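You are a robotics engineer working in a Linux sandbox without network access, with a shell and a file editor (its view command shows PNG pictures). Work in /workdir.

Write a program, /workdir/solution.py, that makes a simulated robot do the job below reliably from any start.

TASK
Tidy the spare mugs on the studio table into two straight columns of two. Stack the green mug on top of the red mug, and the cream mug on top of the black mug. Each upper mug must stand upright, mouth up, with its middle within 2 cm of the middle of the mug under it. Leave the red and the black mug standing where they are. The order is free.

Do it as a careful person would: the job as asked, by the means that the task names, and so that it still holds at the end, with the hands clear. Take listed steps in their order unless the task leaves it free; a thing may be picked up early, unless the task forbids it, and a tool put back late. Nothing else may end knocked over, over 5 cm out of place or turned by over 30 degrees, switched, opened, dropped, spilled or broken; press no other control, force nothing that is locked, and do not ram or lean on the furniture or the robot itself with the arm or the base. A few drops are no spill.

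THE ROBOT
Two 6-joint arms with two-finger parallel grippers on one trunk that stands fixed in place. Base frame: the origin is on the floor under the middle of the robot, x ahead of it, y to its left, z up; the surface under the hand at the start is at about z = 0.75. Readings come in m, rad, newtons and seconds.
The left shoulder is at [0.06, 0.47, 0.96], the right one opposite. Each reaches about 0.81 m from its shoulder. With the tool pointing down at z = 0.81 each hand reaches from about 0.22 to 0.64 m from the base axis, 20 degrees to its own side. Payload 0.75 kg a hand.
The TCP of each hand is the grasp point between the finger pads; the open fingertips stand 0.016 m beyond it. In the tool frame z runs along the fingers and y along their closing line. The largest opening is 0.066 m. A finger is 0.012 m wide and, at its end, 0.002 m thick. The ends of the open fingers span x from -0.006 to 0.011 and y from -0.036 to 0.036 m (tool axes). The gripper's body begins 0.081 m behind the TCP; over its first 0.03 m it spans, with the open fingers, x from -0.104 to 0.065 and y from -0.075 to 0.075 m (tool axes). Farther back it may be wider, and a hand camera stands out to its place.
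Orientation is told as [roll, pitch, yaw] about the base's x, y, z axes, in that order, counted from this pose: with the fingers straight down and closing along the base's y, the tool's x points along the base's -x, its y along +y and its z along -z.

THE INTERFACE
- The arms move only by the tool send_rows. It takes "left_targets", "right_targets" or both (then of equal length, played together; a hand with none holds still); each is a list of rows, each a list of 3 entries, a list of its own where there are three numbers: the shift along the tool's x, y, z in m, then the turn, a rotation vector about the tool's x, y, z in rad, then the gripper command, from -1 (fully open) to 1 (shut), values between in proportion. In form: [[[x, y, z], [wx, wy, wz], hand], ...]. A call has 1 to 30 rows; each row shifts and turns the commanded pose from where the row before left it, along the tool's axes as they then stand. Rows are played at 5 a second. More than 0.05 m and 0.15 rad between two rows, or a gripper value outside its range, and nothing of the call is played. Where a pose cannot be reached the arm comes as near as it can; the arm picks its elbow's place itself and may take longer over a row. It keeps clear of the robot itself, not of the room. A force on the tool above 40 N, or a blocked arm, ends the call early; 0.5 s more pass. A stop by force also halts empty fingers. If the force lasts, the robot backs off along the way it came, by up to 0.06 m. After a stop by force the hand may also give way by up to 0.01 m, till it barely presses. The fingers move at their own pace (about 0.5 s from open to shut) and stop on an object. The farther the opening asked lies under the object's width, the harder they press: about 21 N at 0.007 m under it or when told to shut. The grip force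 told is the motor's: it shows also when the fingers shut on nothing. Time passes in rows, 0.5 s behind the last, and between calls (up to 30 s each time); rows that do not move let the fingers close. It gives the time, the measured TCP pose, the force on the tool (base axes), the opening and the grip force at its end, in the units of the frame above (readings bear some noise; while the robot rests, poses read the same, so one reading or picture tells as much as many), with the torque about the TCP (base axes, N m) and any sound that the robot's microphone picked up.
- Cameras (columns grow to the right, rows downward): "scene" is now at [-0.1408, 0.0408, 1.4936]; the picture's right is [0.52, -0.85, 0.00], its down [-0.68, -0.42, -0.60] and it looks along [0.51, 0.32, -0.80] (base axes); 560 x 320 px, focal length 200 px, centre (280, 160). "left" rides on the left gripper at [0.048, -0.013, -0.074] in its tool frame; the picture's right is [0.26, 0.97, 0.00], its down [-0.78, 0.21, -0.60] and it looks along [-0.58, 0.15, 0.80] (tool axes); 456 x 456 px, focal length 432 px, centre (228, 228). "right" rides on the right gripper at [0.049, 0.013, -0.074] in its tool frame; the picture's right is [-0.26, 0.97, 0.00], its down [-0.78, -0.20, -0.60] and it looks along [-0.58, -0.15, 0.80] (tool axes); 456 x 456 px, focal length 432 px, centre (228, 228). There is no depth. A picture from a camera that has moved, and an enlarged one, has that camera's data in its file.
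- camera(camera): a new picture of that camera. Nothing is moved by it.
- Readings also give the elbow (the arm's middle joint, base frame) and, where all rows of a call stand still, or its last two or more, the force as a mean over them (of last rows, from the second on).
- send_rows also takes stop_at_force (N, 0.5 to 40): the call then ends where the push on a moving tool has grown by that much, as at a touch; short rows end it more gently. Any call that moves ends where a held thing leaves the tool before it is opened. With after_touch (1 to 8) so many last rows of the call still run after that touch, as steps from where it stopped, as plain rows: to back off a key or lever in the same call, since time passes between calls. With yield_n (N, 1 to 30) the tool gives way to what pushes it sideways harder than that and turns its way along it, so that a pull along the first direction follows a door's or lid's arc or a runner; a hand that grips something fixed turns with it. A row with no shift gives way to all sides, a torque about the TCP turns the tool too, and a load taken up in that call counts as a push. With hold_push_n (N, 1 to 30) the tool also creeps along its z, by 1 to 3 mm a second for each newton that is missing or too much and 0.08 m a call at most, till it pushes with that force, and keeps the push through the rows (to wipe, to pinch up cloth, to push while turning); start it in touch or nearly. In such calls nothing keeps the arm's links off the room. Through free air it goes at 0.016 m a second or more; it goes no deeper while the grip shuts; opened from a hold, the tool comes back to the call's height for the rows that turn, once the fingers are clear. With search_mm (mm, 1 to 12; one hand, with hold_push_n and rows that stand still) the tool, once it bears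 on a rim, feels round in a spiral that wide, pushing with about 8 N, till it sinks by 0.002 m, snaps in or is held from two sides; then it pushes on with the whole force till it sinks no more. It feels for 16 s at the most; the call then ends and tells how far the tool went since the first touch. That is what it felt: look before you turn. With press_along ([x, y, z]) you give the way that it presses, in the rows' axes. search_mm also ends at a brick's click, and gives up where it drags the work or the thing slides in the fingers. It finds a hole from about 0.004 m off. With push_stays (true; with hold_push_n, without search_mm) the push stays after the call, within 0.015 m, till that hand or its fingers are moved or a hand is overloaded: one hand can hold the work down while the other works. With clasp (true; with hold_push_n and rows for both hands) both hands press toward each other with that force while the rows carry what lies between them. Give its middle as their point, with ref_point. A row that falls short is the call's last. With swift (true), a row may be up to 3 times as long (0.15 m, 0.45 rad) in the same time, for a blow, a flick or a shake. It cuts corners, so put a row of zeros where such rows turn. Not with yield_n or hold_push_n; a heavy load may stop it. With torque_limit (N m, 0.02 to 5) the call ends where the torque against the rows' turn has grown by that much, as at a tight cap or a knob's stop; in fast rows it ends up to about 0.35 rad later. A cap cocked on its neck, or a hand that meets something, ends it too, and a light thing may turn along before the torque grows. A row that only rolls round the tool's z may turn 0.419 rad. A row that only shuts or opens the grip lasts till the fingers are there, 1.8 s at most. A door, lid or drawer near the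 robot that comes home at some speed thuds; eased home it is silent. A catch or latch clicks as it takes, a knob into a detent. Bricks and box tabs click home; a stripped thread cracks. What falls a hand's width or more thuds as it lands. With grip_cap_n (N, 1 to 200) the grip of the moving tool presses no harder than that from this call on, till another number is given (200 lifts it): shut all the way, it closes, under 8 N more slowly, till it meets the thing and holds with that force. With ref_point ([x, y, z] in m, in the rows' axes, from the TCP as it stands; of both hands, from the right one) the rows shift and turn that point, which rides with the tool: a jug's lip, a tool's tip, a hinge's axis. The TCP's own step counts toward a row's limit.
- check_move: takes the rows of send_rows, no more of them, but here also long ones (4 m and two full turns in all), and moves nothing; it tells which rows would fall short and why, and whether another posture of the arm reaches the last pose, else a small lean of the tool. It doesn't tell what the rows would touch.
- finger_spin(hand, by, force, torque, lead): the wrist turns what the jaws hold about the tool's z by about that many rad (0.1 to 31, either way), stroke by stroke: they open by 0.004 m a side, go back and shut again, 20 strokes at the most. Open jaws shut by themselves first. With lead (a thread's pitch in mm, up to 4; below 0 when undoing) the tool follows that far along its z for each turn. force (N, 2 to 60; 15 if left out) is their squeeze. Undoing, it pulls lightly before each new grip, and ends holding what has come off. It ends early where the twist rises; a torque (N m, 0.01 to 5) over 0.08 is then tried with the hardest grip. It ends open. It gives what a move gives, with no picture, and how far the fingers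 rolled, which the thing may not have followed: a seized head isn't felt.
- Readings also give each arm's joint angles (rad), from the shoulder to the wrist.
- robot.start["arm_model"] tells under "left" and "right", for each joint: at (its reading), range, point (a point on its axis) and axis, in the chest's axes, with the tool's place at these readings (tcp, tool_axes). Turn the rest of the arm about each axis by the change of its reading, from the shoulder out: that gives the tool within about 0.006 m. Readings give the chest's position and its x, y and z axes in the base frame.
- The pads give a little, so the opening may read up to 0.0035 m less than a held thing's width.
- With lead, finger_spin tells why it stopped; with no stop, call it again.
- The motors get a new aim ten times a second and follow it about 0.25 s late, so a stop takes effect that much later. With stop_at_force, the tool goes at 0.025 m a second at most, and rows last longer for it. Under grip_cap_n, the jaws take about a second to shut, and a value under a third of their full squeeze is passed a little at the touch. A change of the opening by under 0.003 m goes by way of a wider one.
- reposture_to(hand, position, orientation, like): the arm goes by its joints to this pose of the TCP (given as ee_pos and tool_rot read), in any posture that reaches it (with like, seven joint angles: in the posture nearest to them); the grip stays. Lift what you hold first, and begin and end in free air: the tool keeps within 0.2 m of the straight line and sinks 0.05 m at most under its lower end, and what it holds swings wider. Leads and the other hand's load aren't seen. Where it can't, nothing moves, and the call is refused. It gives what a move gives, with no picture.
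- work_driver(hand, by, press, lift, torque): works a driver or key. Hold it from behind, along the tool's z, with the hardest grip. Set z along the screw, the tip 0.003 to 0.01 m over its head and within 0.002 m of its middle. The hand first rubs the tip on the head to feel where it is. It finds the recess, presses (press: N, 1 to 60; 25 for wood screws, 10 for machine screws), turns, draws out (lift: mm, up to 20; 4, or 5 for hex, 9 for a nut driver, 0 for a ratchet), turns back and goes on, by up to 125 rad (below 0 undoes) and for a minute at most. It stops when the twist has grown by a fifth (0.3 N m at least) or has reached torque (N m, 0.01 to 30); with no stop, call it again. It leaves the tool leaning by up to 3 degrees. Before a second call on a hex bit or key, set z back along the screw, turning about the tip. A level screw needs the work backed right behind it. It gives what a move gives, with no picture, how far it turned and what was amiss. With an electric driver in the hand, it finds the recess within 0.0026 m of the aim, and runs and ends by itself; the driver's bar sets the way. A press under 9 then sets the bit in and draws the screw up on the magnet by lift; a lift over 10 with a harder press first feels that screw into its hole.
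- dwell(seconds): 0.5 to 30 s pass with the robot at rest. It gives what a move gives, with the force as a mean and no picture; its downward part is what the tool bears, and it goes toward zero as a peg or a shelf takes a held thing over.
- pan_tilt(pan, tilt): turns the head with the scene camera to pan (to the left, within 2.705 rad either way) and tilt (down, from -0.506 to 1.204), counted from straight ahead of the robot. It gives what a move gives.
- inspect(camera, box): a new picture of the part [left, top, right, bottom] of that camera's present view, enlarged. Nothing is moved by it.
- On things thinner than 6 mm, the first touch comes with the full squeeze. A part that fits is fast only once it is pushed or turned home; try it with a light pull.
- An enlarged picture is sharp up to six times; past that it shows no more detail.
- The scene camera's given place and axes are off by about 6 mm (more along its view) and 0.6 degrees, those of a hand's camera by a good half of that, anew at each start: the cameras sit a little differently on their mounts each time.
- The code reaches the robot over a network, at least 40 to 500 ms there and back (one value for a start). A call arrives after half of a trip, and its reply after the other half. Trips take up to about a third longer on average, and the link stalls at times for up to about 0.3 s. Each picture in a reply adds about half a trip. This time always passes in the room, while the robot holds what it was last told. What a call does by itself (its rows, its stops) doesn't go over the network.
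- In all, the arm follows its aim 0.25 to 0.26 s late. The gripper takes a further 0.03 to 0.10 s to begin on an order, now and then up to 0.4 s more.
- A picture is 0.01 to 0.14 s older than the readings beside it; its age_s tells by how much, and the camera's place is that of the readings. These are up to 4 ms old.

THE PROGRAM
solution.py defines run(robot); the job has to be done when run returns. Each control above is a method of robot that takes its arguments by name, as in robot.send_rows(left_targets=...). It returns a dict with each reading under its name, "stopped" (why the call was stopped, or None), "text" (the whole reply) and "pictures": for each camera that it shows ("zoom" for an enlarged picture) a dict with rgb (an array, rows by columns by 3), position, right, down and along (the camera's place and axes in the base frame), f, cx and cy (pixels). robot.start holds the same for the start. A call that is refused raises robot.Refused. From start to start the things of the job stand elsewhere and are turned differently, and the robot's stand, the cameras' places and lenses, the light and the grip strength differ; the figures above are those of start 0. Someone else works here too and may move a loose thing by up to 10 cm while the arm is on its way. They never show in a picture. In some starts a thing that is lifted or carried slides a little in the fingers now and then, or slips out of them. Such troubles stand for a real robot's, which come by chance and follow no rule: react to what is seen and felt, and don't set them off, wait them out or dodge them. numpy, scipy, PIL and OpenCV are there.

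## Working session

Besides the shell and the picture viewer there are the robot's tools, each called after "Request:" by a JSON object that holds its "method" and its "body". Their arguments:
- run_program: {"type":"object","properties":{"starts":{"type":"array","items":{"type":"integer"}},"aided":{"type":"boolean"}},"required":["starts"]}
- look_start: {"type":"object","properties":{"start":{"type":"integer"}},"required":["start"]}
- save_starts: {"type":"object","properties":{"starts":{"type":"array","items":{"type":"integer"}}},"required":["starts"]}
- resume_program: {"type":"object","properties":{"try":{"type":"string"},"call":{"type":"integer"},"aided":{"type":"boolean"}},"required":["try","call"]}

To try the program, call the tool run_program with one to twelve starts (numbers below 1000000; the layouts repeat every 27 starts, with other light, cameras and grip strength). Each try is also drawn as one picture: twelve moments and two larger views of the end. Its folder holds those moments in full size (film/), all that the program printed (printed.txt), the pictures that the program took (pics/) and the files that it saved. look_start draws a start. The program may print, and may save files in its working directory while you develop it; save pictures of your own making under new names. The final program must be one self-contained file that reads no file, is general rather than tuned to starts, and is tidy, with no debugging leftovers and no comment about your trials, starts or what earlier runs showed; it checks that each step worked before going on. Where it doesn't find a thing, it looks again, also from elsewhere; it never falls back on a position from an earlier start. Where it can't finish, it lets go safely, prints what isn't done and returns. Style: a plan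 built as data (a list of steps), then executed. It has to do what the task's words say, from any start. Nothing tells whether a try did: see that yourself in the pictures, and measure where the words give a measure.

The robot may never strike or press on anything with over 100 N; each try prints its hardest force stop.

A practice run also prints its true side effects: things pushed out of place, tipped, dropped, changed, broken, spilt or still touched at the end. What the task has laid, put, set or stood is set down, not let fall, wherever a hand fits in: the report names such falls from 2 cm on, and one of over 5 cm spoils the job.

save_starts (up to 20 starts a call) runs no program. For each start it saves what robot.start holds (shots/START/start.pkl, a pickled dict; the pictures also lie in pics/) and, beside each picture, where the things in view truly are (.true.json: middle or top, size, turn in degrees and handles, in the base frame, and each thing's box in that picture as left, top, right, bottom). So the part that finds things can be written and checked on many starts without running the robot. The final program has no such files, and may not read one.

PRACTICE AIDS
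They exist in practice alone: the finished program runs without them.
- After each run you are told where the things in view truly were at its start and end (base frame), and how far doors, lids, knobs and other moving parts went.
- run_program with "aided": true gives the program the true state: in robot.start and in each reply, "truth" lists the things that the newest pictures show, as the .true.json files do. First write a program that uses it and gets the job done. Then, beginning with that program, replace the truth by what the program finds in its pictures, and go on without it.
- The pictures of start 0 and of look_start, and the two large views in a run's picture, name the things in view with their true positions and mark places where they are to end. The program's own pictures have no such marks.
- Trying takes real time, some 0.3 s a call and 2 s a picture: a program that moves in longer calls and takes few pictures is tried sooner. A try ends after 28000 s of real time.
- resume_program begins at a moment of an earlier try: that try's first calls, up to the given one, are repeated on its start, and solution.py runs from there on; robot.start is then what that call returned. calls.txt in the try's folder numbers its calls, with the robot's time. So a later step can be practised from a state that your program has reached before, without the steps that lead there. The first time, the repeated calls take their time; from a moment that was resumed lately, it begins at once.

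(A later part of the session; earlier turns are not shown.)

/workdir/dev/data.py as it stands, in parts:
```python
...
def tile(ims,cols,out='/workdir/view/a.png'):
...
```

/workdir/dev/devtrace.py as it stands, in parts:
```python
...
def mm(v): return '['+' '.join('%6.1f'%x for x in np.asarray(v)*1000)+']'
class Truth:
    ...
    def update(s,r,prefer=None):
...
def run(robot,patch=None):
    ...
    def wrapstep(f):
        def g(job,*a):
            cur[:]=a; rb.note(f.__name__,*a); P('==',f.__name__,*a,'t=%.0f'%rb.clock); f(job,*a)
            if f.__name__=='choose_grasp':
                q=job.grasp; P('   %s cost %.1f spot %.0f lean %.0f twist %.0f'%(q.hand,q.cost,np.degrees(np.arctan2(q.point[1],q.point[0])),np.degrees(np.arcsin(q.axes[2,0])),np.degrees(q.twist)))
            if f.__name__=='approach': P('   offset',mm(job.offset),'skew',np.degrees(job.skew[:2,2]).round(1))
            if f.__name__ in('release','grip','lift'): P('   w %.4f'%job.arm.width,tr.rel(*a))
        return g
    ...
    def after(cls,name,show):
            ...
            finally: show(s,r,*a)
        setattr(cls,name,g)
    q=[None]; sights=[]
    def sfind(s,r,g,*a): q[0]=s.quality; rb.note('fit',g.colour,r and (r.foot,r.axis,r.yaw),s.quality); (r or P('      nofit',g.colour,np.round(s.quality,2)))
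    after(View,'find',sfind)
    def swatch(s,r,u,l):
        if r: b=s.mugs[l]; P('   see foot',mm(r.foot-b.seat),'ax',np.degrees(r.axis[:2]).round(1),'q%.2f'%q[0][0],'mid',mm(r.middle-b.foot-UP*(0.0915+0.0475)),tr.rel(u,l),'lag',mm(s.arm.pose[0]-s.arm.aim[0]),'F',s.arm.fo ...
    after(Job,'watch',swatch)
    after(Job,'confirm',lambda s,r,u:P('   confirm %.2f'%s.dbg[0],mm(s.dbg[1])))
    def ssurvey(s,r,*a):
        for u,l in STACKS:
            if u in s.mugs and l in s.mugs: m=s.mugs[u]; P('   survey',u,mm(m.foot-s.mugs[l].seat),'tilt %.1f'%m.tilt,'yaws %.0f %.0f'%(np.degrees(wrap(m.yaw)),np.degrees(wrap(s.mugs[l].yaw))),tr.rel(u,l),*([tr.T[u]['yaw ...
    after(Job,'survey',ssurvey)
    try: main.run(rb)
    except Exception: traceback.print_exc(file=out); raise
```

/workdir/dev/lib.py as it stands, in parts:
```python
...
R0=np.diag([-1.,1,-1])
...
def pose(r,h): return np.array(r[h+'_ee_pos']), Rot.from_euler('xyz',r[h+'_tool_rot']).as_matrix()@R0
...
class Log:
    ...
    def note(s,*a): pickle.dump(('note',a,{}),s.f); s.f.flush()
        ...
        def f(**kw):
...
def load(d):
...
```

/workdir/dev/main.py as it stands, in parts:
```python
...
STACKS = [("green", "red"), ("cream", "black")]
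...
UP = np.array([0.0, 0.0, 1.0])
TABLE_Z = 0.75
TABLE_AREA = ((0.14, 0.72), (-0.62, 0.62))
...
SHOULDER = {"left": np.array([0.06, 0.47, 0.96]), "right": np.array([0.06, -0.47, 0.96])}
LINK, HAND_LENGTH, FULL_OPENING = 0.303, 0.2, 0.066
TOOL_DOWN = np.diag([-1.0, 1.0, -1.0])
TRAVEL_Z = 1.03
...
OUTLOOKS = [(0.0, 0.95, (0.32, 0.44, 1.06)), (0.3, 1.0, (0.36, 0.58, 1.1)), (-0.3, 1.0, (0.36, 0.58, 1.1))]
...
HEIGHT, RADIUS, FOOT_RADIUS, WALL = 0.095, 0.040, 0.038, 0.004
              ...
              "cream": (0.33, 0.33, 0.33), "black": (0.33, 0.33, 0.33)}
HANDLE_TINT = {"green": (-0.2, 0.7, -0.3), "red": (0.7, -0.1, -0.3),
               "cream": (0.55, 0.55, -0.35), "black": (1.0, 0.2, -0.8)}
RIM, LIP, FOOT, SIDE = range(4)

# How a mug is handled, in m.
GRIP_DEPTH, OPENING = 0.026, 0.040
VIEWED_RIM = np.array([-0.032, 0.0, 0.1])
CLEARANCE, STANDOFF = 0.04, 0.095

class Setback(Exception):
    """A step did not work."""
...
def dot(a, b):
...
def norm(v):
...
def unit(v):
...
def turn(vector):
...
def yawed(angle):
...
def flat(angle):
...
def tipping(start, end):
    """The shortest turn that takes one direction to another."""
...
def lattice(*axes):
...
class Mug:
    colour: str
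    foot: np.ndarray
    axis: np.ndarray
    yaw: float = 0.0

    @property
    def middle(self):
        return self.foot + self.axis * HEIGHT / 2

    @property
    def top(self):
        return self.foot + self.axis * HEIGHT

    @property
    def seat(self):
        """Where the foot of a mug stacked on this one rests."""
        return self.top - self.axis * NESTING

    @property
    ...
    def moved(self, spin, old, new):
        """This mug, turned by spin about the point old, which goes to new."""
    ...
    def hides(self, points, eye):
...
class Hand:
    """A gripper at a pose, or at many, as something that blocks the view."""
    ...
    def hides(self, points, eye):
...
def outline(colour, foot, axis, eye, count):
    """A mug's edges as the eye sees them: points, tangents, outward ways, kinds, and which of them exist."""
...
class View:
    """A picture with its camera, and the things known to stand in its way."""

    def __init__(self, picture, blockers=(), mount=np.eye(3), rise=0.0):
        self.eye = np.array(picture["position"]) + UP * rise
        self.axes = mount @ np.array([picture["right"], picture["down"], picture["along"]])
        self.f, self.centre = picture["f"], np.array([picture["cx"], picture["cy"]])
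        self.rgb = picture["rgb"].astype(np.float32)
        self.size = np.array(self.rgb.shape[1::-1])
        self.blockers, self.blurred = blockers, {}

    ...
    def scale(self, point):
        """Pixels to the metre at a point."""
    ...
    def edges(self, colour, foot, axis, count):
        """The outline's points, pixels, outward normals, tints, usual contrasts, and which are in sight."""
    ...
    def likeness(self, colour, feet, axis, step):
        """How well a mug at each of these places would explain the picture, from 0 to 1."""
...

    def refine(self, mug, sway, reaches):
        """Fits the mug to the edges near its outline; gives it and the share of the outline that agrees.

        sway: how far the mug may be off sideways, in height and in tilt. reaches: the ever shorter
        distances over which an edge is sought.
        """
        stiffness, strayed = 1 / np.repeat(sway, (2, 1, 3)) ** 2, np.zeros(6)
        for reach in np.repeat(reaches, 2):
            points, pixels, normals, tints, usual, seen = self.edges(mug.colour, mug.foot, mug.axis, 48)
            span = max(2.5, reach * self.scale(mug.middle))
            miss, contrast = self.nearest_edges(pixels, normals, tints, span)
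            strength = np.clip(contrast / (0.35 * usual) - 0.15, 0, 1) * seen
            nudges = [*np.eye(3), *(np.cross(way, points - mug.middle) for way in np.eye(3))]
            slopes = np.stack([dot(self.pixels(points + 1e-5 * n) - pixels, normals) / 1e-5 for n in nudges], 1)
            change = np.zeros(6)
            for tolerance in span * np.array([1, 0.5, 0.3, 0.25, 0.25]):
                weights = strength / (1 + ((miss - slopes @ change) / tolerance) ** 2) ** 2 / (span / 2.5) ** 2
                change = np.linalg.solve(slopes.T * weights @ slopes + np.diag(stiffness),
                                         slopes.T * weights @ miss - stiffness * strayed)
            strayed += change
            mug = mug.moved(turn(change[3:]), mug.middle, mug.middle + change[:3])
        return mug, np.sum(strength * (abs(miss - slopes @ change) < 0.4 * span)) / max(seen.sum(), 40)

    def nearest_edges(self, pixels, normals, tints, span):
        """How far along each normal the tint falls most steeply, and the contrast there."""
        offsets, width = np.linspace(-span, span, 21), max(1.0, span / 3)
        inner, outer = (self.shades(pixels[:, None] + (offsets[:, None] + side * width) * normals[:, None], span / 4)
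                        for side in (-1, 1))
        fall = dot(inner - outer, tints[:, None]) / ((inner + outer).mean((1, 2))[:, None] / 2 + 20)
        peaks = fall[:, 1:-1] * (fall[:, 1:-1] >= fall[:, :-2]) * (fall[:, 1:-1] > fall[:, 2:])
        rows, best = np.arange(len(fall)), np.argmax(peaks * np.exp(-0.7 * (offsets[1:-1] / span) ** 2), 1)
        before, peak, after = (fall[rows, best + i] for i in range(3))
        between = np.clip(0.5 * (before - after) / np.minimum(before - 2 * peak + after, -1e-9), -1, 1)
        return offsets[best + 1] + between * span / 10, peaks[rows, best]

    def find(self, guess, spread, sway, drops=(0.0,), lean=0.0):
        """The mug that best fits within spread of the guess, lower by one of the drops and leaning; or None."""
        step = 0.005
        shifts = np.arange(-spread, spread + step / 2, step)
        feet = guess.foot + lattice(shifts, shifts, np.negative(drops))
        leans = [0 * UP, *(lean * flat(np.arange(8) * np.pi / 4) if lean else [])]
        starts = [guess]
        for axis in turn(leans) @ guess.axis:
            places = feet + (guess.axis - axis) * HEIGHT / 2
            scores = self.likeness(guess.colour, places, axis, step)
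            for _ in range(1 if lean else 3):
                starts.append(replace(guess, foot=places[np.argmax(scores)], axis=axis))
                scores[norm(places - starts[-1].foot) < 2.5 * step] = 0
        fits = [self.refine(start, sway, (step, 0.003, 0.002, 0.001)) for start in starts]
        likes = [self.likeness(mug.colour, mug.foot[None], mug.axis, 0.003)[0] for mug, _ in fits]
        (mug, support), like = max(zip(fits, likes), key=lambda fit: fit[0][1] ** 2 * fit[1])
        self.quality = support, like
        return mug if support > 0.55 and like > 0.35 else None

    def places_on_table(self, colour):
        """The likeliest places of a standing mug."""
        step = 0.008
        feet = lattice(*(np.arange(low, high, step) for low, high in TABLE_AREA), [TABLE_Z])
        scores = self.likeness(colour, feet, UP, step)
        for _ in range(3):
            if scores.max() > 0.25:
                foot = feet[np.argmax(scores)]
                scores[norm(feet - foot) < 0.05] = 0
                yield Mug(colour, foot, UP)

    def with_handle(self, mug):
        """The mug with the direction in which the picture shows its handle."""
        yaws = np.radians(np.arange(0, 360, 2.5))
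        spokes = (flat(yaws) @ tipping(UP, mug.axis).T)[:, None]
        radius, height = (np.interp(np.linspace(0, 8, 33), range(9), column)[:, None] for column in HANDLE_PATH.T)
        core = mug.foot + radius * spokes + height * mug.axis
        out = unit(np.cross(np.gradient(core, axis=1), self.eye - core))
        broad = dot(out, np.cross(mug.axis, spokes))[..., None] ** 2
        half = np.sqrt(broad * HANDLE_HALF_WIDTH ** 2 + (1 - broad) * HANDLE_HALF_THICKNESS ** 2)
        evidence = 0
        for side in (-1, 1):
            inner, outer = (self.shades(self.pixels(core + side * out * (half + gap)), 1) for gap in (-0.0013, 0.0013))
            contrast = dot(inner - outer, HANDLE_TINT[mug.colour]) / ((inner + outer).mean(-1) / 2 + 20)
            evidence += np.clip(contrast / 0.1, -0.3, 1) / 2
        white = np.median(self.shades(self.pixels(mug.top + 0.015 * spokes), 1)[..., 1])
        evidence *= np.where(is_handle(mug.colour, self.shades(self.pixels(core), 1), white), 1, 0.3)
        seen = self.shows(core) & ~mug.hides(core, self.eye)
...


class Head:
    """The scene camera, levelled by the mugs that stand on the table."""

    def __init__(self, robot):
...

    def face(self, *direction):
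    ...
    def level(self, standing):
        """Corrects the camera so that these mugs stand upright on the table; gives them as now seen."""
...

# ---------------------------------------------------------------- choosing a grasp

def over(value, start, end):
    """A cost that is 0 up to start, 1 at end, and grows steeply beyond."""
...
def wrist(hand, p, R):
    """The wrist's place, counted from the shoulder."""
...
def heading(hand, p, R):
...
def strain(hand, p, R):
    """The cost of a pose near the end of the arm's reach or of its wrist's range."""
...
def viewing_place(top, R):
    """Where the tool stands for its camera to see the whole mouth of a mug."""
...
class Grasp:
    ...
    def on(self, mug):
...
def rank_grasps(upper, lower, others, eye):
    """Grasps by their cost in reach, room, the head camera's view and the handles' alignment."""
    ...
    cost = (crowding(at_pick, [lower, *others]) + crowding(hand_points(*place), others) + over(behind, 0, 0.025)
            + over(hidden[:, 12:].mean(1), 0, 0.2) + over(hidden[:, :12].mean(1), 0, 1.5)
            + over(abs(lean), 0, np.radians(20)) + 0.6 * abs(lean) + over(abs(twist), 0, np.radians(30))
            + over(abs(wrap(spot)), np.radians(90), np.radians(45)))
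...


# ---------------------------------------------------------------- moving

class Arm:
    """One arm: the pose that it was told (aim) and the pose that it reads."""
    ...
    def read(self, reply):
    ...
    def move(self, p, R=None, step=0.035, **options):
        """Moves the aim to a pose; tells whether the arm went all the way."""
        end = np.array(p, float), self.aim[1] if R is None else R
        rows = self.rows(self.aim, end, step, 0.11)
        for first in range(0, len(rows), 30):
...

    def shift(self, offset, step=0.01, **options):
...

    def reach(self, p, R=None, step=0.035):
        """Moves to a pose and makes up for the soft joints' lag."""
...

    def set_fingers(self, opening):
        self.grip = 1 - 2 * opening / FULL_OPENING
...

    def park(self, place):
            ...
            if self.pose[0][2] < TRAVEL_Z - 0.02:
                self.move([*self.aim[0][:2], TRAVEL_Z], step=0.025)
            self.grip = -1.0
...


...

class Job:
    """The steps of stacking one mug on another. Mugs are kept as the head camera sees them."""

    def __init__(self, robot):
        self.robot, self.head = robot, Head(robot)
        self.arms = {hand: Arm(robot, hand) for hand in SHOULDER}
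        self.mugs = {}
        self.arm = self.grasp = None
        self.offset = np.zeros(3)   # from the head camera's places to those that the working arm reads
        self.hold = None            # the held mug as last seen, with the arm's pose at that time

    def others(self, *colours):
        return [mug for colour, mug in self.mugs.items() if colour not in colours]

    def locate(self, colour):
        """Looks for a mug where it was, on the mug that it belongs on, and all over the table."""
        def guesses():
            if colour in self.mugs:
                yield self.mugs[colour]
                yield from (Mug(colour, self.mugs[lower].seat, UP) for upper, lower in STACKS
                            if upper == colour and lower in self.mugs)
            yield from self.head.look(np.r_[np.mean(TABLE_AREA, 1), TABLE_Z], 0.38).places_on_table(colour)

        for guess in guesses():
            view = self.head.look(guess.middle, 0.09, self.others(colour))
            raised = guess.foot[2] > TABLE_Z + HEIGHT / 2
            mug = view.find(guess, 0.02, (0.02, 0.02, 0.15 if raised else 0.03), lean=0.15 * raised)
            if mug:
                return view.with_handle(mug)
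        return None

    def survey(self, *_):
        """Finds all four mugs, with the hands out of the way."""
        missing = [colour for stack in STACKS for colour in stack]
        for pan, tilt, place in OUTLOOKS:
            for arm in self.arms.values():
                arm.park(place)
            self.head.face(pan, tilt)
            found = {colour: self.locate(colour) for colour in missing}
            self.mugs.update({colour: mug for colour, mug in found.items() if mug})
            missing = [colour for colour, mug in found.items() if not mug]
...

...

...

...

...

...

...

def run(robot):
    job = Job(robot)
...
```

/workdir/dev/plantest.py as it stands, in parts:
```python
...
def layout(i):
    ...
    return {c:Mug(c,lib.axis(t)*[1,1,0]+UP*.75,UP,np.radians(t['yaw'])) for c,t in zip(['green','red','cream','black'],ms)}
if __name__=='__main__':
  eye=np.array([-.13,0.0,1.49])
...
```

```bash
cd /workdir/dev; python3 - <<'EOF'
s=open('main.py').read()

# --- fitting over several views
a=s.index('    def refine(self, mug, sway, reaches):'); b=s.index('    def nearest_edges')
s=s[:a]+'''    def misses(self, mug, reach):
        """Edges within reach of the mug's outline: how far off they lie, how that changes as the mug
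        shifts and turns (both in units of the reach), how clear they are, and which are in sight."""
        points, pixels, normals, tints, usual, seen = self.edges(mug.colour, mug.foot, mug.axis, 48)
        span = max(2.5, reach * self.scale(mug.middle))
        miss, contrast = self.nearest_edges(pixels, normals, tints, span)
        nudges = [*np.eye(3), *(np.cross(way, points - mug.middle) for way in np.eye(3))]
        slopes = np.stack([dot(self.pixels(points + 1e-5 * n) - pixels, normals) / 1e-5 for n in nudges], 1)
        return miss / span, slopes / span, np.clip(contrast / (0.35 * usual) - 0.15, 0, 1) * seen, seen

'''+s[b:]
a=s.index('    def find(self, guess, spread'); b=s.index('    def places_on_table')
s=s[:a]+'''    def places_near(self, guess, spread, lean, level):
        """The likeliest poses within spread of the guess, across the line of sight, or at its height if level."""
        step = 0.005
        shifts = np.arange(-spread, spread + step / 2, step)
        sight = unit(guess.middle - self.eye)
        offsets = lattice(shifts, shifts, [0.0]) @ tipping(-UP, sight).T
        if level:
            offsets -= np.outer(offsets[:, 2] / sight[2], sight)
        for axis in turn([0 * UP, *(lean * flat(np.arange(8) * np.pi / 4) if lean else [])]) @ guess.axis:
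            feet = guess.middle + offsets - axis * HEIGHT / 2
            scores = self.likeness(guess.colour, feet, axis, step)
            for _ in range(1 if lean else 3):
                foot = feet[np.argmax(scores)]
                scores[norm(feet - foot) < 2.5 * step] = 0
                yield replace(guess, foot=foot, axis=axis)

'''+s[b:]
a=s.index('class Head:'); b=s.index('# ---------------------------------------------------------------- choosing')
s=s[:a]+'''def refine(views, mug, sway):
    """Fits a mug to the edges near its outline; gives it and the share of the outline that agrees.

    sway is how far the mug may be off sideways, in height and in tilt.
    """
    stiffness, strayed = 1 / np.repeat(sway, (2, 1, 3)) ** 2, np.zeros(6)
    for reach in (0.005, 0.005, 0.003, 0.003, 0.002, 0.002, 0.001, 0.001):
        miss, slopes, clear, seen = map(np.concatenate, zip(*(view.misses(mug, reach) for view in views)))
        change = np.zeros(6)
        for tolerance in (1, 0.5, 0.3, 0.25, 0.25):
            weights = 6 * clear / (1 + ((miss - slopes @ change) / tolerance) ** 2) ** 2
            change = np.linalg.solve(slopes.T * weights @ slopes + np.diag(stiffness),
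                                     slopes.T * weights @ miss - stiffness * strayed)
        strayed += change
        mug = mug.moved(turn(change[3:]), mug.middle, mug.middle + change[:3])
    return mug, np.sum(clear * (abs(miss - slopes @ change) < 0.4)) / max(seen.sum(), 40)


def find(views, guess, spread, sway, lean=0.0, support=0.55):
    """The mug near the guess that best fits the views, or None if none has this much support."""
    starts = [guess, *views[0].places_near(guess, spread, lean, level=sway[1] < 0.005)]
    fits = [refine(views, start, sway) for start in starts]
    likes = [views[0].likeness(mug.colour, mug.foot[None], mug.axis, 0.003)[0] for mug, _ in fits]
    (mug, share), like = max(zip(fits, likes), key=lambda fit: fit[0][1] ** 2 * fit[1])
    views[0].quality = share, like
    return mug if share > support and like > 0.35 else None


class Camera:
    """A camera at rest, with a correction to the place and the axes that it is said to have."""

    def __init__(self, robot, name):
        self.robot, self.name = robot, name
        self.spin, self.shift = np.eye(3), np.zeros(3)
        self.refresh()

    def refresh(self):
        self.picture = self.robot.camera(camera=self.name)["pictures"][self.name]

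    @property
    def wide(self):
        return View(self.picture, (), self.spin, self.shift)

    def look(self, point, half_height, blockers=()):
        """An enlarged view that reaches half_height above and below the point."""
        wide = self.wide
        half = wide.size / 2 * np.clip(2 * half_height * wide.scale(point) / wide.size[1], 1 / 6, 1)
        centre = np.clip(wide.pixels(point), half, wide.size - half)
        reply = self.robot.inspect(camera=self.name, box=np.r_[centre - half, centre + half].tolist())
        return View(reply["pictures"]["zoom"], blockers, self.spin, self.shift)

    def correct(self, spin, old, new):
        """Turns what the camera sees by spin about the point old, and takes that point to new."""
        eye = self.wide.eye
        self.spin, self.shift = spin @ self.spin, self.shift + new + spin @ (eye - old) - eye


'''+s[b:]
s=s.replace('''blockers=(), mount=np.eye(3), rise=0.0):
        self.eye = np.array(picture["position"]) + UP * rise
        self.axes = mount @ np.array([picture["right"], picture["down"], picture["along"]])''','''blockers, spin, shift):
        self.eye = np.array(picture["position"]) + shift
        self.axes = np.array([picture["right"], picture["down"], picture["along"]]) @ spin.T''')
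s=s.replace('''            contrast = dot(inner - outer, HANDLE_TINT[mug.colour]) / ((inner + outer).mean(-1) / 2 + 20)
''','''            contrast = np.max((inner - outer) @ np.transpose(HANDLE_TINTS[mug.colour]), -1)
            contrast /= (inner + outer).mean(-1) / 2 + 20
''')
s=s.replace('''HANDLE_TINT = {"green": (-0.2, 0.7, -0.3), "red": (0.7, -0.1, -0.3),
               "cream": (0.55, 0.55, -0.35), "black": (1.0, 0.2, -0.8)}''','''HANDLE_TINTS = {"green": [(-0.2, 0.7, -0.3)], "red": [(0.7, -0.1, -0.3)],
                "cream": [(0.55, 0.55, -0.35), (0.6, 0.4, -1.2)], "black": [(1.0, 0.2, -0.8)]}''')
s=s.replace('''LINK, HAND_LENGTH, FULL_OPENING = 0.303, 0.2, 0.066
''','''LINK, REACH, HAND_LENGTH, FULL_OPENING = 0.303, 0.6, 0.2, 0.066
OTHER = {"left": "right", "right": "left"}
# Each hand camera's place and line of sight in the tool's axes.
LENS = {"left": np.array([(0.048, -0.013, -0.074), (-0.576, 0.153, 0.803)]),
        "right": np.array([(0.048, 0.013, -0.074), (-0.576, -0.153, 0.803)])}
''')
s=s.replace('CLEARANCE, STANDOFF = 0.04, 0.095','CLEARANCE, STANDOFF, HOVER = 0.04, 0.095, 0.017')
s=s.replace('''+ over(hidden[:, 12:].mean(1), 0, 0.2) + over(hidden[:, :12].mean(1), 0, 1.5)
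            + over(abs(lean), 0, np.radians(20)) + 0.6 * abs(lean) +''','''+ over(hidden[:, 12:].mean(1), 0, 0.25)
            + over(abs(lean), 0, np.radians(20)) + 3 * abs(lean) +''')

a=s.index('# ---------------------------------------------------------------- moving')
s=s[:a]+'''def side_post(hand, target, blockers, busy):
    """A pose from which this hand's camera sees the target mug from the side, away from the busy places."""
    lens, sight = LENS[hand]
    edges, *_ = outline(target.colour, np.array([target.foot, target.seat + UP * HOVER]), UP, SHOULDER[hand], 12)
    posts = []
    for bearing, rise, distance in lattice(np.radians(np.arange(50, 131, 10)), np.radians([30, 36, 42]), [0.4, 0.5]):
        bearing *= np.sign(SHOULDER[hand][1])
        outward = flat(bearing) * np.cos(rise) + UP * np.sin(rise)
        eye, R = target.top + distance * outward, yawed(bearing + np.pi) @ TOOL_DOWN
        R = tipping(R @ sight, -outward) @ R
        p = eye - R @ lens
        hidden = np.any([blocker.hides(edges.reshape(-1, 3), eye) for blocker in blockers], 0).mean()
        cost = (strain(hand, p, R) + over(hidden, 0, 0.3) + over(abs(np.cos(bearing)), 0, 0.9) + 0.5 * rise + distance
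                + over(p[2], TRAVEL_Z + 0.01, TRAVEL_Z) + over(p[0], 0.42, 0.45) + over(p[0], 0.24, 0.2)
                + over(norm((np.array(busy) - p)[:, :2]).min(), 0.3, 0.26))
        posts.append((cost, p, R))
    return min(posts, key=lambda post: post[0])[1:]


'''+s[a:]

s=s.replace('''        end = np.array(p, float), self.aim[1] if R is None else R
        rows''','''        R = self.aim[1] if R is None else R
        place = wrist(self.hand, p, R)
        beyond = max(0, norm(place[:2]) - np.sqrt(REACH ** 2 - place[2] ** 2))
        end = p - beyond * flat(heading(self.hand, p, R)), R
        rows''')
s=s.replace('"""Moves the aim to a pose; tells whether the arm went all the way."""','"""Moves the aim to a pose, or as near as the arm reaches; tells whether nothing stopped it."""')
a=s.index('    def reach(self, p'); b=s.index('    def set_fingers')
s=s[:a]+'''    def come_down_to(self, p, R):
        """Arrives from above, always the same way, so that the joints' friction leaves the same lag each time."""
        bearing = heading(self.hand, p, R)
        return (self.move(p + 0.04 * UP - 0.005 * flat(bearing) + 0.006 * flat(bearing + np.pi / 2), R, step=0.02)
                and self.move(p, R, step=0.012))

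'''+s[b:]
a=s.index('class Job:')
s=s[:a]+'''class Job:
    """The steps of stacking one mug on another. Mugs are kept as the head camera sees them."""

    def __init__(self, robot):
        self.robot = robot
        self.arms = {hand: Arm(robot, hand) for hand in SHOULDER}
        self.head, self.facing, self.levelled = Camera(robot, "scene"), None, False
        self.mugs = {}
        self.arm = self.grasp = None
        self.offset = np.zeros(3)   # from a place in the head camera's view to the same in the arm's readings
        self.play = np.eye(3)       # how the hand's camera sees the room turned, through the wrist's play
        self.hold = None            # the held mug as last seen, with the arm's pose at that time
        self.side = None            # the free hand's camera, once it is matched to the head's

    def others(self, *colours):
        return [mug for colour, mug in self.mugs.items() if colour not in colours]

    # -- finding the mugs

    def guesses(self, colour):
        """Where a mug may be: where it was, on the mug that it belongs on, or anywhere on the table."""
        if colour in self.mugs:
            yield self.mugs[colour]
        if dict(STACKS).get(colour) in self.mugs:
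            yield Mug(colour, self.mugs[dict(STACKS)[colour]].seat, UP)
        yield from self.head.look(np.r_[np.mean(TABLE_AREA, 1), TABLE_Z], 0.38).places_on_table(colour)

    def locate(self, colour):
        for guess in self.guesses(colour):
            view = self.head.look(guess.middle, 0.09, self.others(colour))
            if not guess.on_table:
                mug = find([view], guess, 0.02, (0.02, 0.02, 0.15), lean=0.15)
            else:
                mug = find([view], guess, 0.02, STANDING if self.levelled else (0.02, 0.02, 0.03))
            if mug:
                self.mugs[colour] = view.with_handle(mug)
                return True
        return False

    def level_head(self):
        """Corrects the head camera so that the mugs stand upright on the table."""
        eye, mugs = self.head.wide.eye, self.others()
        spin = tipping(unit(np.median([mug.axis for mug in mugs], 0)), UP)
        new = eye + UP * (TABLE_Z - np.median([mug.moved(spin, eye, eye).foot[2] for mug in mugs]))
        self.head.correct(spin, eye, new)
        for mug in mugs:
            sight = spin @ (mug.middle - eye)
            middle = new + sight * (TABLE_Z + HEIGHT / 2 - new[2]) / sight[2]
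            self.mugs[mug.colour] = replace(mug, foot=middle - UP * HEIGHT / 2, axis=UP)
        self.levelled = True

    def survey(self):
        """Finds the mugs with the hands out of the way, and looks from elsewhere for any that is missing."""
        missing = [colour for stack in STACKS for colour in stack]
        for pan, tilt, place in OUTLOOKS:
            for arm in self.arms.values():
                arm.park(place)
            if self.facing != (pan, tilt):
                self.robot.pan_tilt(pan=pan, tilt=tilt)
                self.facing = pan, tilt
                self.head.refresh()
            for upper, lower in STACKS:
                if upper in missing and self.locate(upper):
                    missing.remove(upper)
                covered = upper not in missing and not self.mugs[upper].on_table and lower in self.mugs
                if lower in missing and (covered or self.locate(lower)):
                    missing.remove(lower)
            if not missing:
                break
        if not self.levelled and len(self.mugs) > 1:
            self.level_head()
        if missing:
            raise Setback(f"no standing {' or '.join(missing)} mug is in sight")

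    def is_stacked(self, upper, lower):
        if upper not in self.mugs or lower not in self.mugs:
            return False
        mug, base = self.mugs[upper], self.mugs[lower]
        return norm(mug.foot - base.seat) < 0.012 and mug.tilt < 5

    # -- the held mug

    @property
    def held(self):
        """Where the held mug is, going by the arm's move since it was last seen."""
        mug, (p0, R0) = self.hold
        p, R = self.arm.pose
        return mug.moved(R @ R0.T, p0 - self.offset, p - self.offset)

    @property
    def hand(self):
        return Hand(self.arm.pose[0] - self.offset, self.arm.pose[1])

    def check_hold(self):
        if not 0.002 < self.arm.width < 0.011:
            self.hold = None
            raise Setback("the fingers do not hold the mug's wall")

    def watch(self, upper, lower):
        """Measures the held mug, from two sides if the free hand's camera is set up."""
        self.check_hold()
        guess, base = self.held, self.mugs[lower]
        blockers = [self.hand, replace(base, foot=base.foot + UP * 0.006), *self.others(upper, lower)]
        views = [camera.look(guess.middle, 0.095, blockers) for camera in (self.head, self.side) if camera]
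        mug = (find(views, guess, 0.005, (0.01, 0.01, 0.1), support=0.75)
               or find(views, guess, 0.035, (0.02, 0.02, 0.15), lean=0.15)
               or find(views[:1], guess, 0.035, (0.02, 0.02, 0.15), lean=0.15))
        self.dbg = views
        if not mug:
            raise Setback(f"the held {upper} mug cannot be made out")
        self.hold = mug, self.arm.pose
        return mug

    def aim_for(self, foot, yaw=None, lag=None):
        """The aim that brings the held mug upright with its foot to a place, if the arm lags as it does now."""
        mug, (p, R) = self.held, self.arm.aim
        if lag is not None:
            p = self.arm.pose[0] - lag
        spin = yawed(0.0 if yaw is None else yaw - mug.yaw) @ tipping(mug.axis, UP)
        return foot + self.offset + spin @ (p - self.offset - mug.foot), spin @ R

    def bring(self, foot, yaw=None):
        """Carries the held mug roughly to a place, making up for any sag."""
        for _ in range(3):
            arrived = self.arm.move(*self.aim_for(foot, yaw), step=0.02)
            self.check_hold()
            if not arrived:
                raise Setback("the arm is held up")
            if self.held.foot[2] > foot[2] - 0.008:
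                break

    # -- the steps

    def prepare(self, upper, lower):
        """Chooses the grasp, and sets the free hand where its camera looks at the lower mug from the side."""
        mug, base, others = self.mugs[upper], self.mugs[lower], self.others(upper, lower)
        self.grasp = rank_grasps(mug, base, others, self.head.wide.eye)[0]
        self.arm, self.offset, self.side = self.arms[self.grasp.hand], np.zeros(3), None
        holder = Hand(*self.grasp.on(Mug(upper, base.seat + UP * HOVER, UP, base.yaw + self.grasp.twist)))
        free = self.arms[OTHER[self.grasp.hand]]
        free.move(*side_post(free.hand, base, [holder, *others], [mug.foot, base.foot]))

    def approach(self, upper, _):
        """Brings the hand over the mug and measures with its camera where the mug stands for this arm."""
        mug, arm = self.mugs[upper], self.arm
        _, R = self.grasp.on(mug)
        place = viewing_place(mug.top, R)
        arm.move(np.r_[place[:2], max(place[2], TRAVEL_Z)], R)
        arm.move(place, R)
        seen = find([Camera(self.robot, arm.hand).wide], mug, 0.035, (0.03, 0.02, 0.08))
        if not seen:
            raise Setback(f"the {upper} mug is not where it was")
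        self.play = tipping(mug.axis, seen.axis)
        self.offset = seen.moved(self.play.T, arm.pose[0], arm.pose[0]).top - mug.top

    def sight_rim(self, mug):
        """Checks with the hand's camera that the rim is still at the fingers, and refines its place."""
        tcp = self.arm.pose[0]
        expected = mug.moved(self.play, tcp - self.offset, tcp)
        seen, support = refine([Camera(self.robot, self.arm.hand).wide], expected, (0.004, 0.002, 0.01))
        self.dbg = support, seen.top - expected.top
        if support < 0.3:
            raise Setback(f"the {mug.colour} mug is no longer at the fingers")
        self.offset += self.play.T @ (seen.top - expected.top)

    def grip(self, upper, _):
        """Lowers the fingers round the wall and shuts them."""
        mug, arm = self.mugs[upper], self.arm
        p, R = self.grasp.on(mug)
        arm.grip = 1 - 2 * OPENING / FULL_OPENING
        arm.move(p + self.offset + mug.axis * 0.058, R, step=0.015)
        self.sight_rim(mug)
        arm.shift(p + self.offset + mug.axis * 0.005 - arm.pose[0], stop_at_force=20)
        self.sight_rim(mug)
        if norm(p + self.offset - arm.pose[0]) > 0.02:
            raise Setback("the fingers did not get round the wall")
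        arm.shift(p + self.offset - arm.pose[0])
        arm.set_fingers(0)
        self.hold = mug, arm.pose
        self.check_hold()

    def lift(self, _, lower):
        self.bring(np.r_[self.held.foot[:2], self.mugs[lower].top[2] + CLEARANCE])

    def carry(self, upper, lower):
        """Carries the mug to just short of the lower one and sees how it hangs in the fingers."""
        base = self.mugs[lower]
        above = base.top + UP * CLEARANCE
        back = (self.held.foot - above) * [1, 1, 0]
        short = above + unit(back) * min(norm(back), STANDOFF)
        self.bring(short, base.yaw + self.grasp.twist)
        mug = self.watch(upper, lower)
        if mug.foot[2] < above[2] - 0.012 or mug.tilt > 5:
            self.bring(short)

    def sight_seat(self, upper, lower):
        """Finds the lower mug again, and matches the free hand's camera to the head's by it."""
        base, blockers = self.mugs[lower], [self.held, self.hand, *self.others(upper, lower)]
        base = find([self.head.look(base.middle, 0.09, blockers)], base, 0.015, STANDING)
        if not base:
            raise Setback(f"the {lower} mug is not where it was")
        self.mugs[lower] = base
        side = Camera(self.robot, OTHER[self.arm.hand])
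        for half_height, spread, sway in ((0.15, 0.06, (0.03, 0.03, 0.1)), (0.085, 0.005, (0.01, 0.01, 0.03))):
            seen = find([side.look(base.middle, half_height, blockers)], base, spread, sway)
            if not seen:
                return
            side.correct(tipping(seen.axis, UP), seen.top, base.top)
        self.side = side

    def line_up(self, upper, lower):
        """Brings the mug upright just over its seat, coming down anew until it is seen to be there."""
        target = self.mugs[lower].seat + UP * HOVER
        self.bring(self.mugs[lower].top + UP * CLEARANCE)
        lag = 0.004 * UP
        for slack in (1, 1, 1, 1.3, 1.6, 2, 2.5):
            self.arm.come_down_to(*self.aim_for(target, lag=lag))
            lag = None
            mug = self.watch(upper, lower)
            miss = mug.foot - target
            if norm(miss[:2]) < 0.0012 * slack and mug.tilt < 1.2 * slack and abs(miss[2]) < 0.005:
                return
        raise Setback(f"the {upper} mug cannot be lined up")

    def set_down(self, upper, lower):
        """Lowers the mug until the arm, which then lags more, shows that the seat bears it."""
        arm, seat = self.arm, self.mugs[lower].seat
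        lag = arm.pose[0][2] - arm.aim[0][2]
        arm.shift(UP * (seat[2] + 0.002 - self.held.foot[2]), step=0.004)
        for _ in range(5):
            if arm.pose[0][2] - arm.aim[0][2] > lag + 0.002:
                break
            arm.shift(-0.002 * UP)
        mug = self.watch(upper, lower)
        if norm(mug.foot - seat) > 0.005 or mug.tilt > 4:
            raise Setback(f"the {upper} mug does not sit in its seat")

    def release(self, upper, _):
        self.mugs[upper], self.hold = self.held, None
        self.arm.set_fingers(0.03)
        self.arm.shift(UP * 0.09, step=0.015)

    def verify(self, upper, lower):
        self.survey()
        if not self.is_stacked(upper, lower):
            raise Setback(f"the {upper} mug does not stand straight on the {lower} one")

    def let_go(self):
        """Sets a held mug down where it was picked up, and takes the hand away."""
        if self.hold:
            try:
                home = self.mugs[self.hold[0].colour]
                self.bring(np.r_[self.held.foot[:2], TABLE_Z + HEIGHT + CLEARANCE])
                self.bring(np.r_[home.foot[:2], TABLE_Z + HEIGHT + CLEARANCE], home.yaw)
                self.arm.move(*self.aim_for(home.foot - UP * 0.003, lag=0.004 * UP), step=0.008)
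            except Setback:
                pass
            self.hold = None
        if self.arm and self.arm.pose[0][2] < TRAVEL_Z - 0.02:
            self.arm.set_fingers(OPENING)
            self.arm.shift(UP * 0.09, step=0.015)


STEPS = [Job.prepare, Job.approach, Job.grip, Job.lift, Job.carry, Job.sight_seat, Job.line_up, Job.set_down,
         Job.release, Job.verify]


'''+s[s.index('def run(robot):'):]
s=s.replace('''    @property
    def tilt(self):''','''    @property
    def on_table(self):
        return self.foot[2] < TABLE_Z + HEIGHT / 2

    @property
    def tilt(self):''')
s=s.replace('RIM, LIP, FOOT, SIDE = range(4)\n','RIM, LIP, FOOT, SIDE = range(4)\n# How far the fit of a mug that stands on the table may stray: sideways, in height and in tilt.\nSTANDING = (0.02, 0.00005, 0.0005)\n')
s=s.replace('self.move([*self.aim[0][:2], TRAVEL_Z], step=0.025)','self.move(np.r_[self.aim[0][:2], TRAVEL_Z], step=0.025)')
open('main.py','w').write(s)

t=open('devtrace.py').read()
t=t.replace("=='choose_grasp'","=='prepare'").replace('job.skew','job.play').replace("after(Job,'confirm',lambda s,r,u:","after(Job,'sight_rim',lambda s,r,u:")
a=t.index("    def sfind"); b=t.index("    def swatch")
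t=t[:a]+'''    f0=main.find
    def sfind(views,g,*a,**k):
        r=f0(views,g,*a,**k); q[0]=views[0].quality
        rb.note('fit',g.colour,r,q[0],[dict(eye=v.eye,axes=v.axes,f=v.f,centre=v.centre,size=v.size,rgb=v.rgb.astype(np.uint8),blockers=v.blockers) for v in views],g,a,k)
        if not r: P('      nofit',g.colour,np.round(q[0],2))
        return r
    main.find=sfind
'''+t[b:]
t=t.replace("if f.__name__ in('release'","if f.__name__=='sight_seat': P('   side',job.side and (job.side.wide.eye.round(2),mm(job.side.shift),np.degrees(Rotation.from_matrix(job.side.spin).as_rotvec()).round(1)),np.round(q[0],2))\n            if f.__name__ in('release'")
open('devtrace.py','w').write(t)
EOF
cat > fits.py <<'EOF'
"""Draws logged fits: python3 fits.py run colour first count"""
from data import *
import main, cv2
from main import *
def mkview(d):
    v=View.__new__(View); v.__dict__.update(d); v.rgb=v.rgb.astype(np.float32); v.blurred={}; return v
def draw(v,m,z=2,size=400):
    im=cv2.resize(v.rgb.astype(np.uint8),None,fx=z,fy=z,interpolation=cv2.INTER_CUBIC)
    if m is not None:
        pix=v.edges(m.colour,m.foot,m.axis,48)[1]; miss,_,clear,seen=v.misses(m,0.001)
        for q,a,s in zip(pix,clear*(abs(miss)<.4),seen):
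            cv2.circle(im,tuple((np.clip(q,-999,999)*z*8-4).astype(int)),12,(0,0,255) if not s else (0,255,255) if a>.3 else (255,0,255),-1,cv2.LINE_AA,3)
    w=im.shape[1]; return cv2.resize(im[:,(w-im.shape[0])//2:(w+im.shape[0])//2],(size,size),interpolation=cv2.INTER_AREA)
def logged(run):
    step=None
    for k,kw,r in lib.load('/workdir/runs/'+run):
        if k=='note' and kw[0]=='fit': yield step,kw
        elif k=='note': step=kw
if __name__=='__main__':
    run,col,a,n=sys.argv[1],sys.argv[2],int(sys.argv[3]),int(sys.argv[4]); ims=[]
    F=[f for f in logged(run) if col in('all',f[1][1])]
    for i,(step,kw) in enumerate(F):
        if a<=i<a+n:
            print(i,step,kw[1],kw[2] and kw[2].foot,np.round(kw[3],2))
            ims+=[draw(mkview(d),kw[2] or kw[5]) for d in kw[4]]
    tile(ims,min(len(ims),4))
EOF
cat > postest.py <<'EOF'
from plantest import *
eye=np.array([-.13,0.0,1.49])
for i in range(0,27,2):
    m=layout(i); out=[]
    for u,l,others in [('green','red',[m['cream'],m['black']]),('cream','black',[m['red'],replace(m['red'],foot=m['red'].seat)])]:
        g=rank_grasps(m[u],m[l],others,eye)[0]; h=OTHER[g.hand]
        holder=Hand(*g.on(Mug(u,m[l].seat+UP*HOVER,UP,m[l].yaw+g.twist)))
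        p,R=side_post(h,m[l],[holder,*others],[m[u].foot,m[l].foot]); e=p+R@LENS[h][0]; d=e-m[l].top
        out.append('%s c%.1f ln%3d %s az%4d el%3d st%.1f'%(h[0],g.cost,np.round(np.degrees(np.arcsin(g.axes[2,0]))),p.round(2),np.degrees(np.arctan2(d[1],d[0])),np.degrees(np.arcsin(d[2]/norm(d))),strain(h,p,R)))
    print(i,' | '.join(out))
EOF
python3 postest.py
```

```text
0 r c1.1 ln  0 [ 0.31 -0.26  1.05] az -90 el 30 st0.0 | l c1.3 ln  5 [0.39 0.31 1.05] az  90 el 29 st0.0
2 r c0.1 ln  0 [ 0.32 -0.2   1.05] az -90 el 30 st0.0 | l c0.5 ln  0 [0.37 0.25 1.08] az  90 el 35 st0.0
4 r c1.0 ln  0 [ 0.31 -0.28  1.05] az-100 el 30 st0.0 | l c0.3 ln  0 [0.28 0.21 1.05] az  90 el 30 st0.0
6 r c0.6 ln  0 [ 0.37 -0.26  1.05] az -90 el 30 st0.0 | l c0.1 ln  0 [0.3  0.2  1.12] az 100 el 42 st0.0
8 r c0.7 ln  0 [ 0.4  -0.23  1.05] az-100 el 29 st0.0 | l c1.7 ln  0 [0.37 0.26 1.05] az 100 el 30 st0.0
10 r c0.7 ln  0 [ 0.27 -0.27  1.05] az -90 el 29 st0.0 | l c0.7 ln  0 [0.34 0.23 1.05] az  90 el 30 st0.0
12 r c0.1 ln  0 [ 0.29 -0.25  1.05] az -90 el 30 st0.0 | l c0.8 ln  0 [0.4  0.27 1.05] az  80 el 30 st0.0
14 r c2.4 ln-15 [ 0.36 -0.36  1.12] az -90 el 42 st0.0 | l c1.0 ln  0 [0.25 0.12 1.12] az 110 el 42 st0.0
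16 r c1.7 ln -5 [ 0.27 -0.37  1.05] az -90 el 30 st0.0 | l c0.1 ln  0 [0.37 0.2  1.05] az  90 el 30 st0.0
18 r c0.6 ln  0 [ 0.27 -0.34  1.05] az -90 el 29 st0.0 | l c0.7 ln  0 [0.36 0.21 1.05] az  90 el 29 st0.0
20 r c1.1 ln -5 [ 0.38 -0.3   1.05] az -90 el 29 st0.0 | l c0.5 ln  0 [0.24 0.22 1.05] az  90 el 30 st0.0
22 r c0.5 ln  0 [ 0.4  -0.22  1.05] az-100 el 30 st0.0 | l c3.1 ln  0 [0.39 0.22 1.08] az 110 el 35 st0.0
24 r c1.6 ln  0 [ 0.38 -0.18  1.08] az-100 el 35 st0.0 | l c6.3 ln-15 [0.29 0.27 1.12] az 119 el 42 st0.0
26 r c0.1 ln  0 [ 0.4  -0.26  1.05] az -80 el 30 st0.0 | l c1.1 ln  0 [0.26 0.23 1.08] az 100 el 35 st0.0
```

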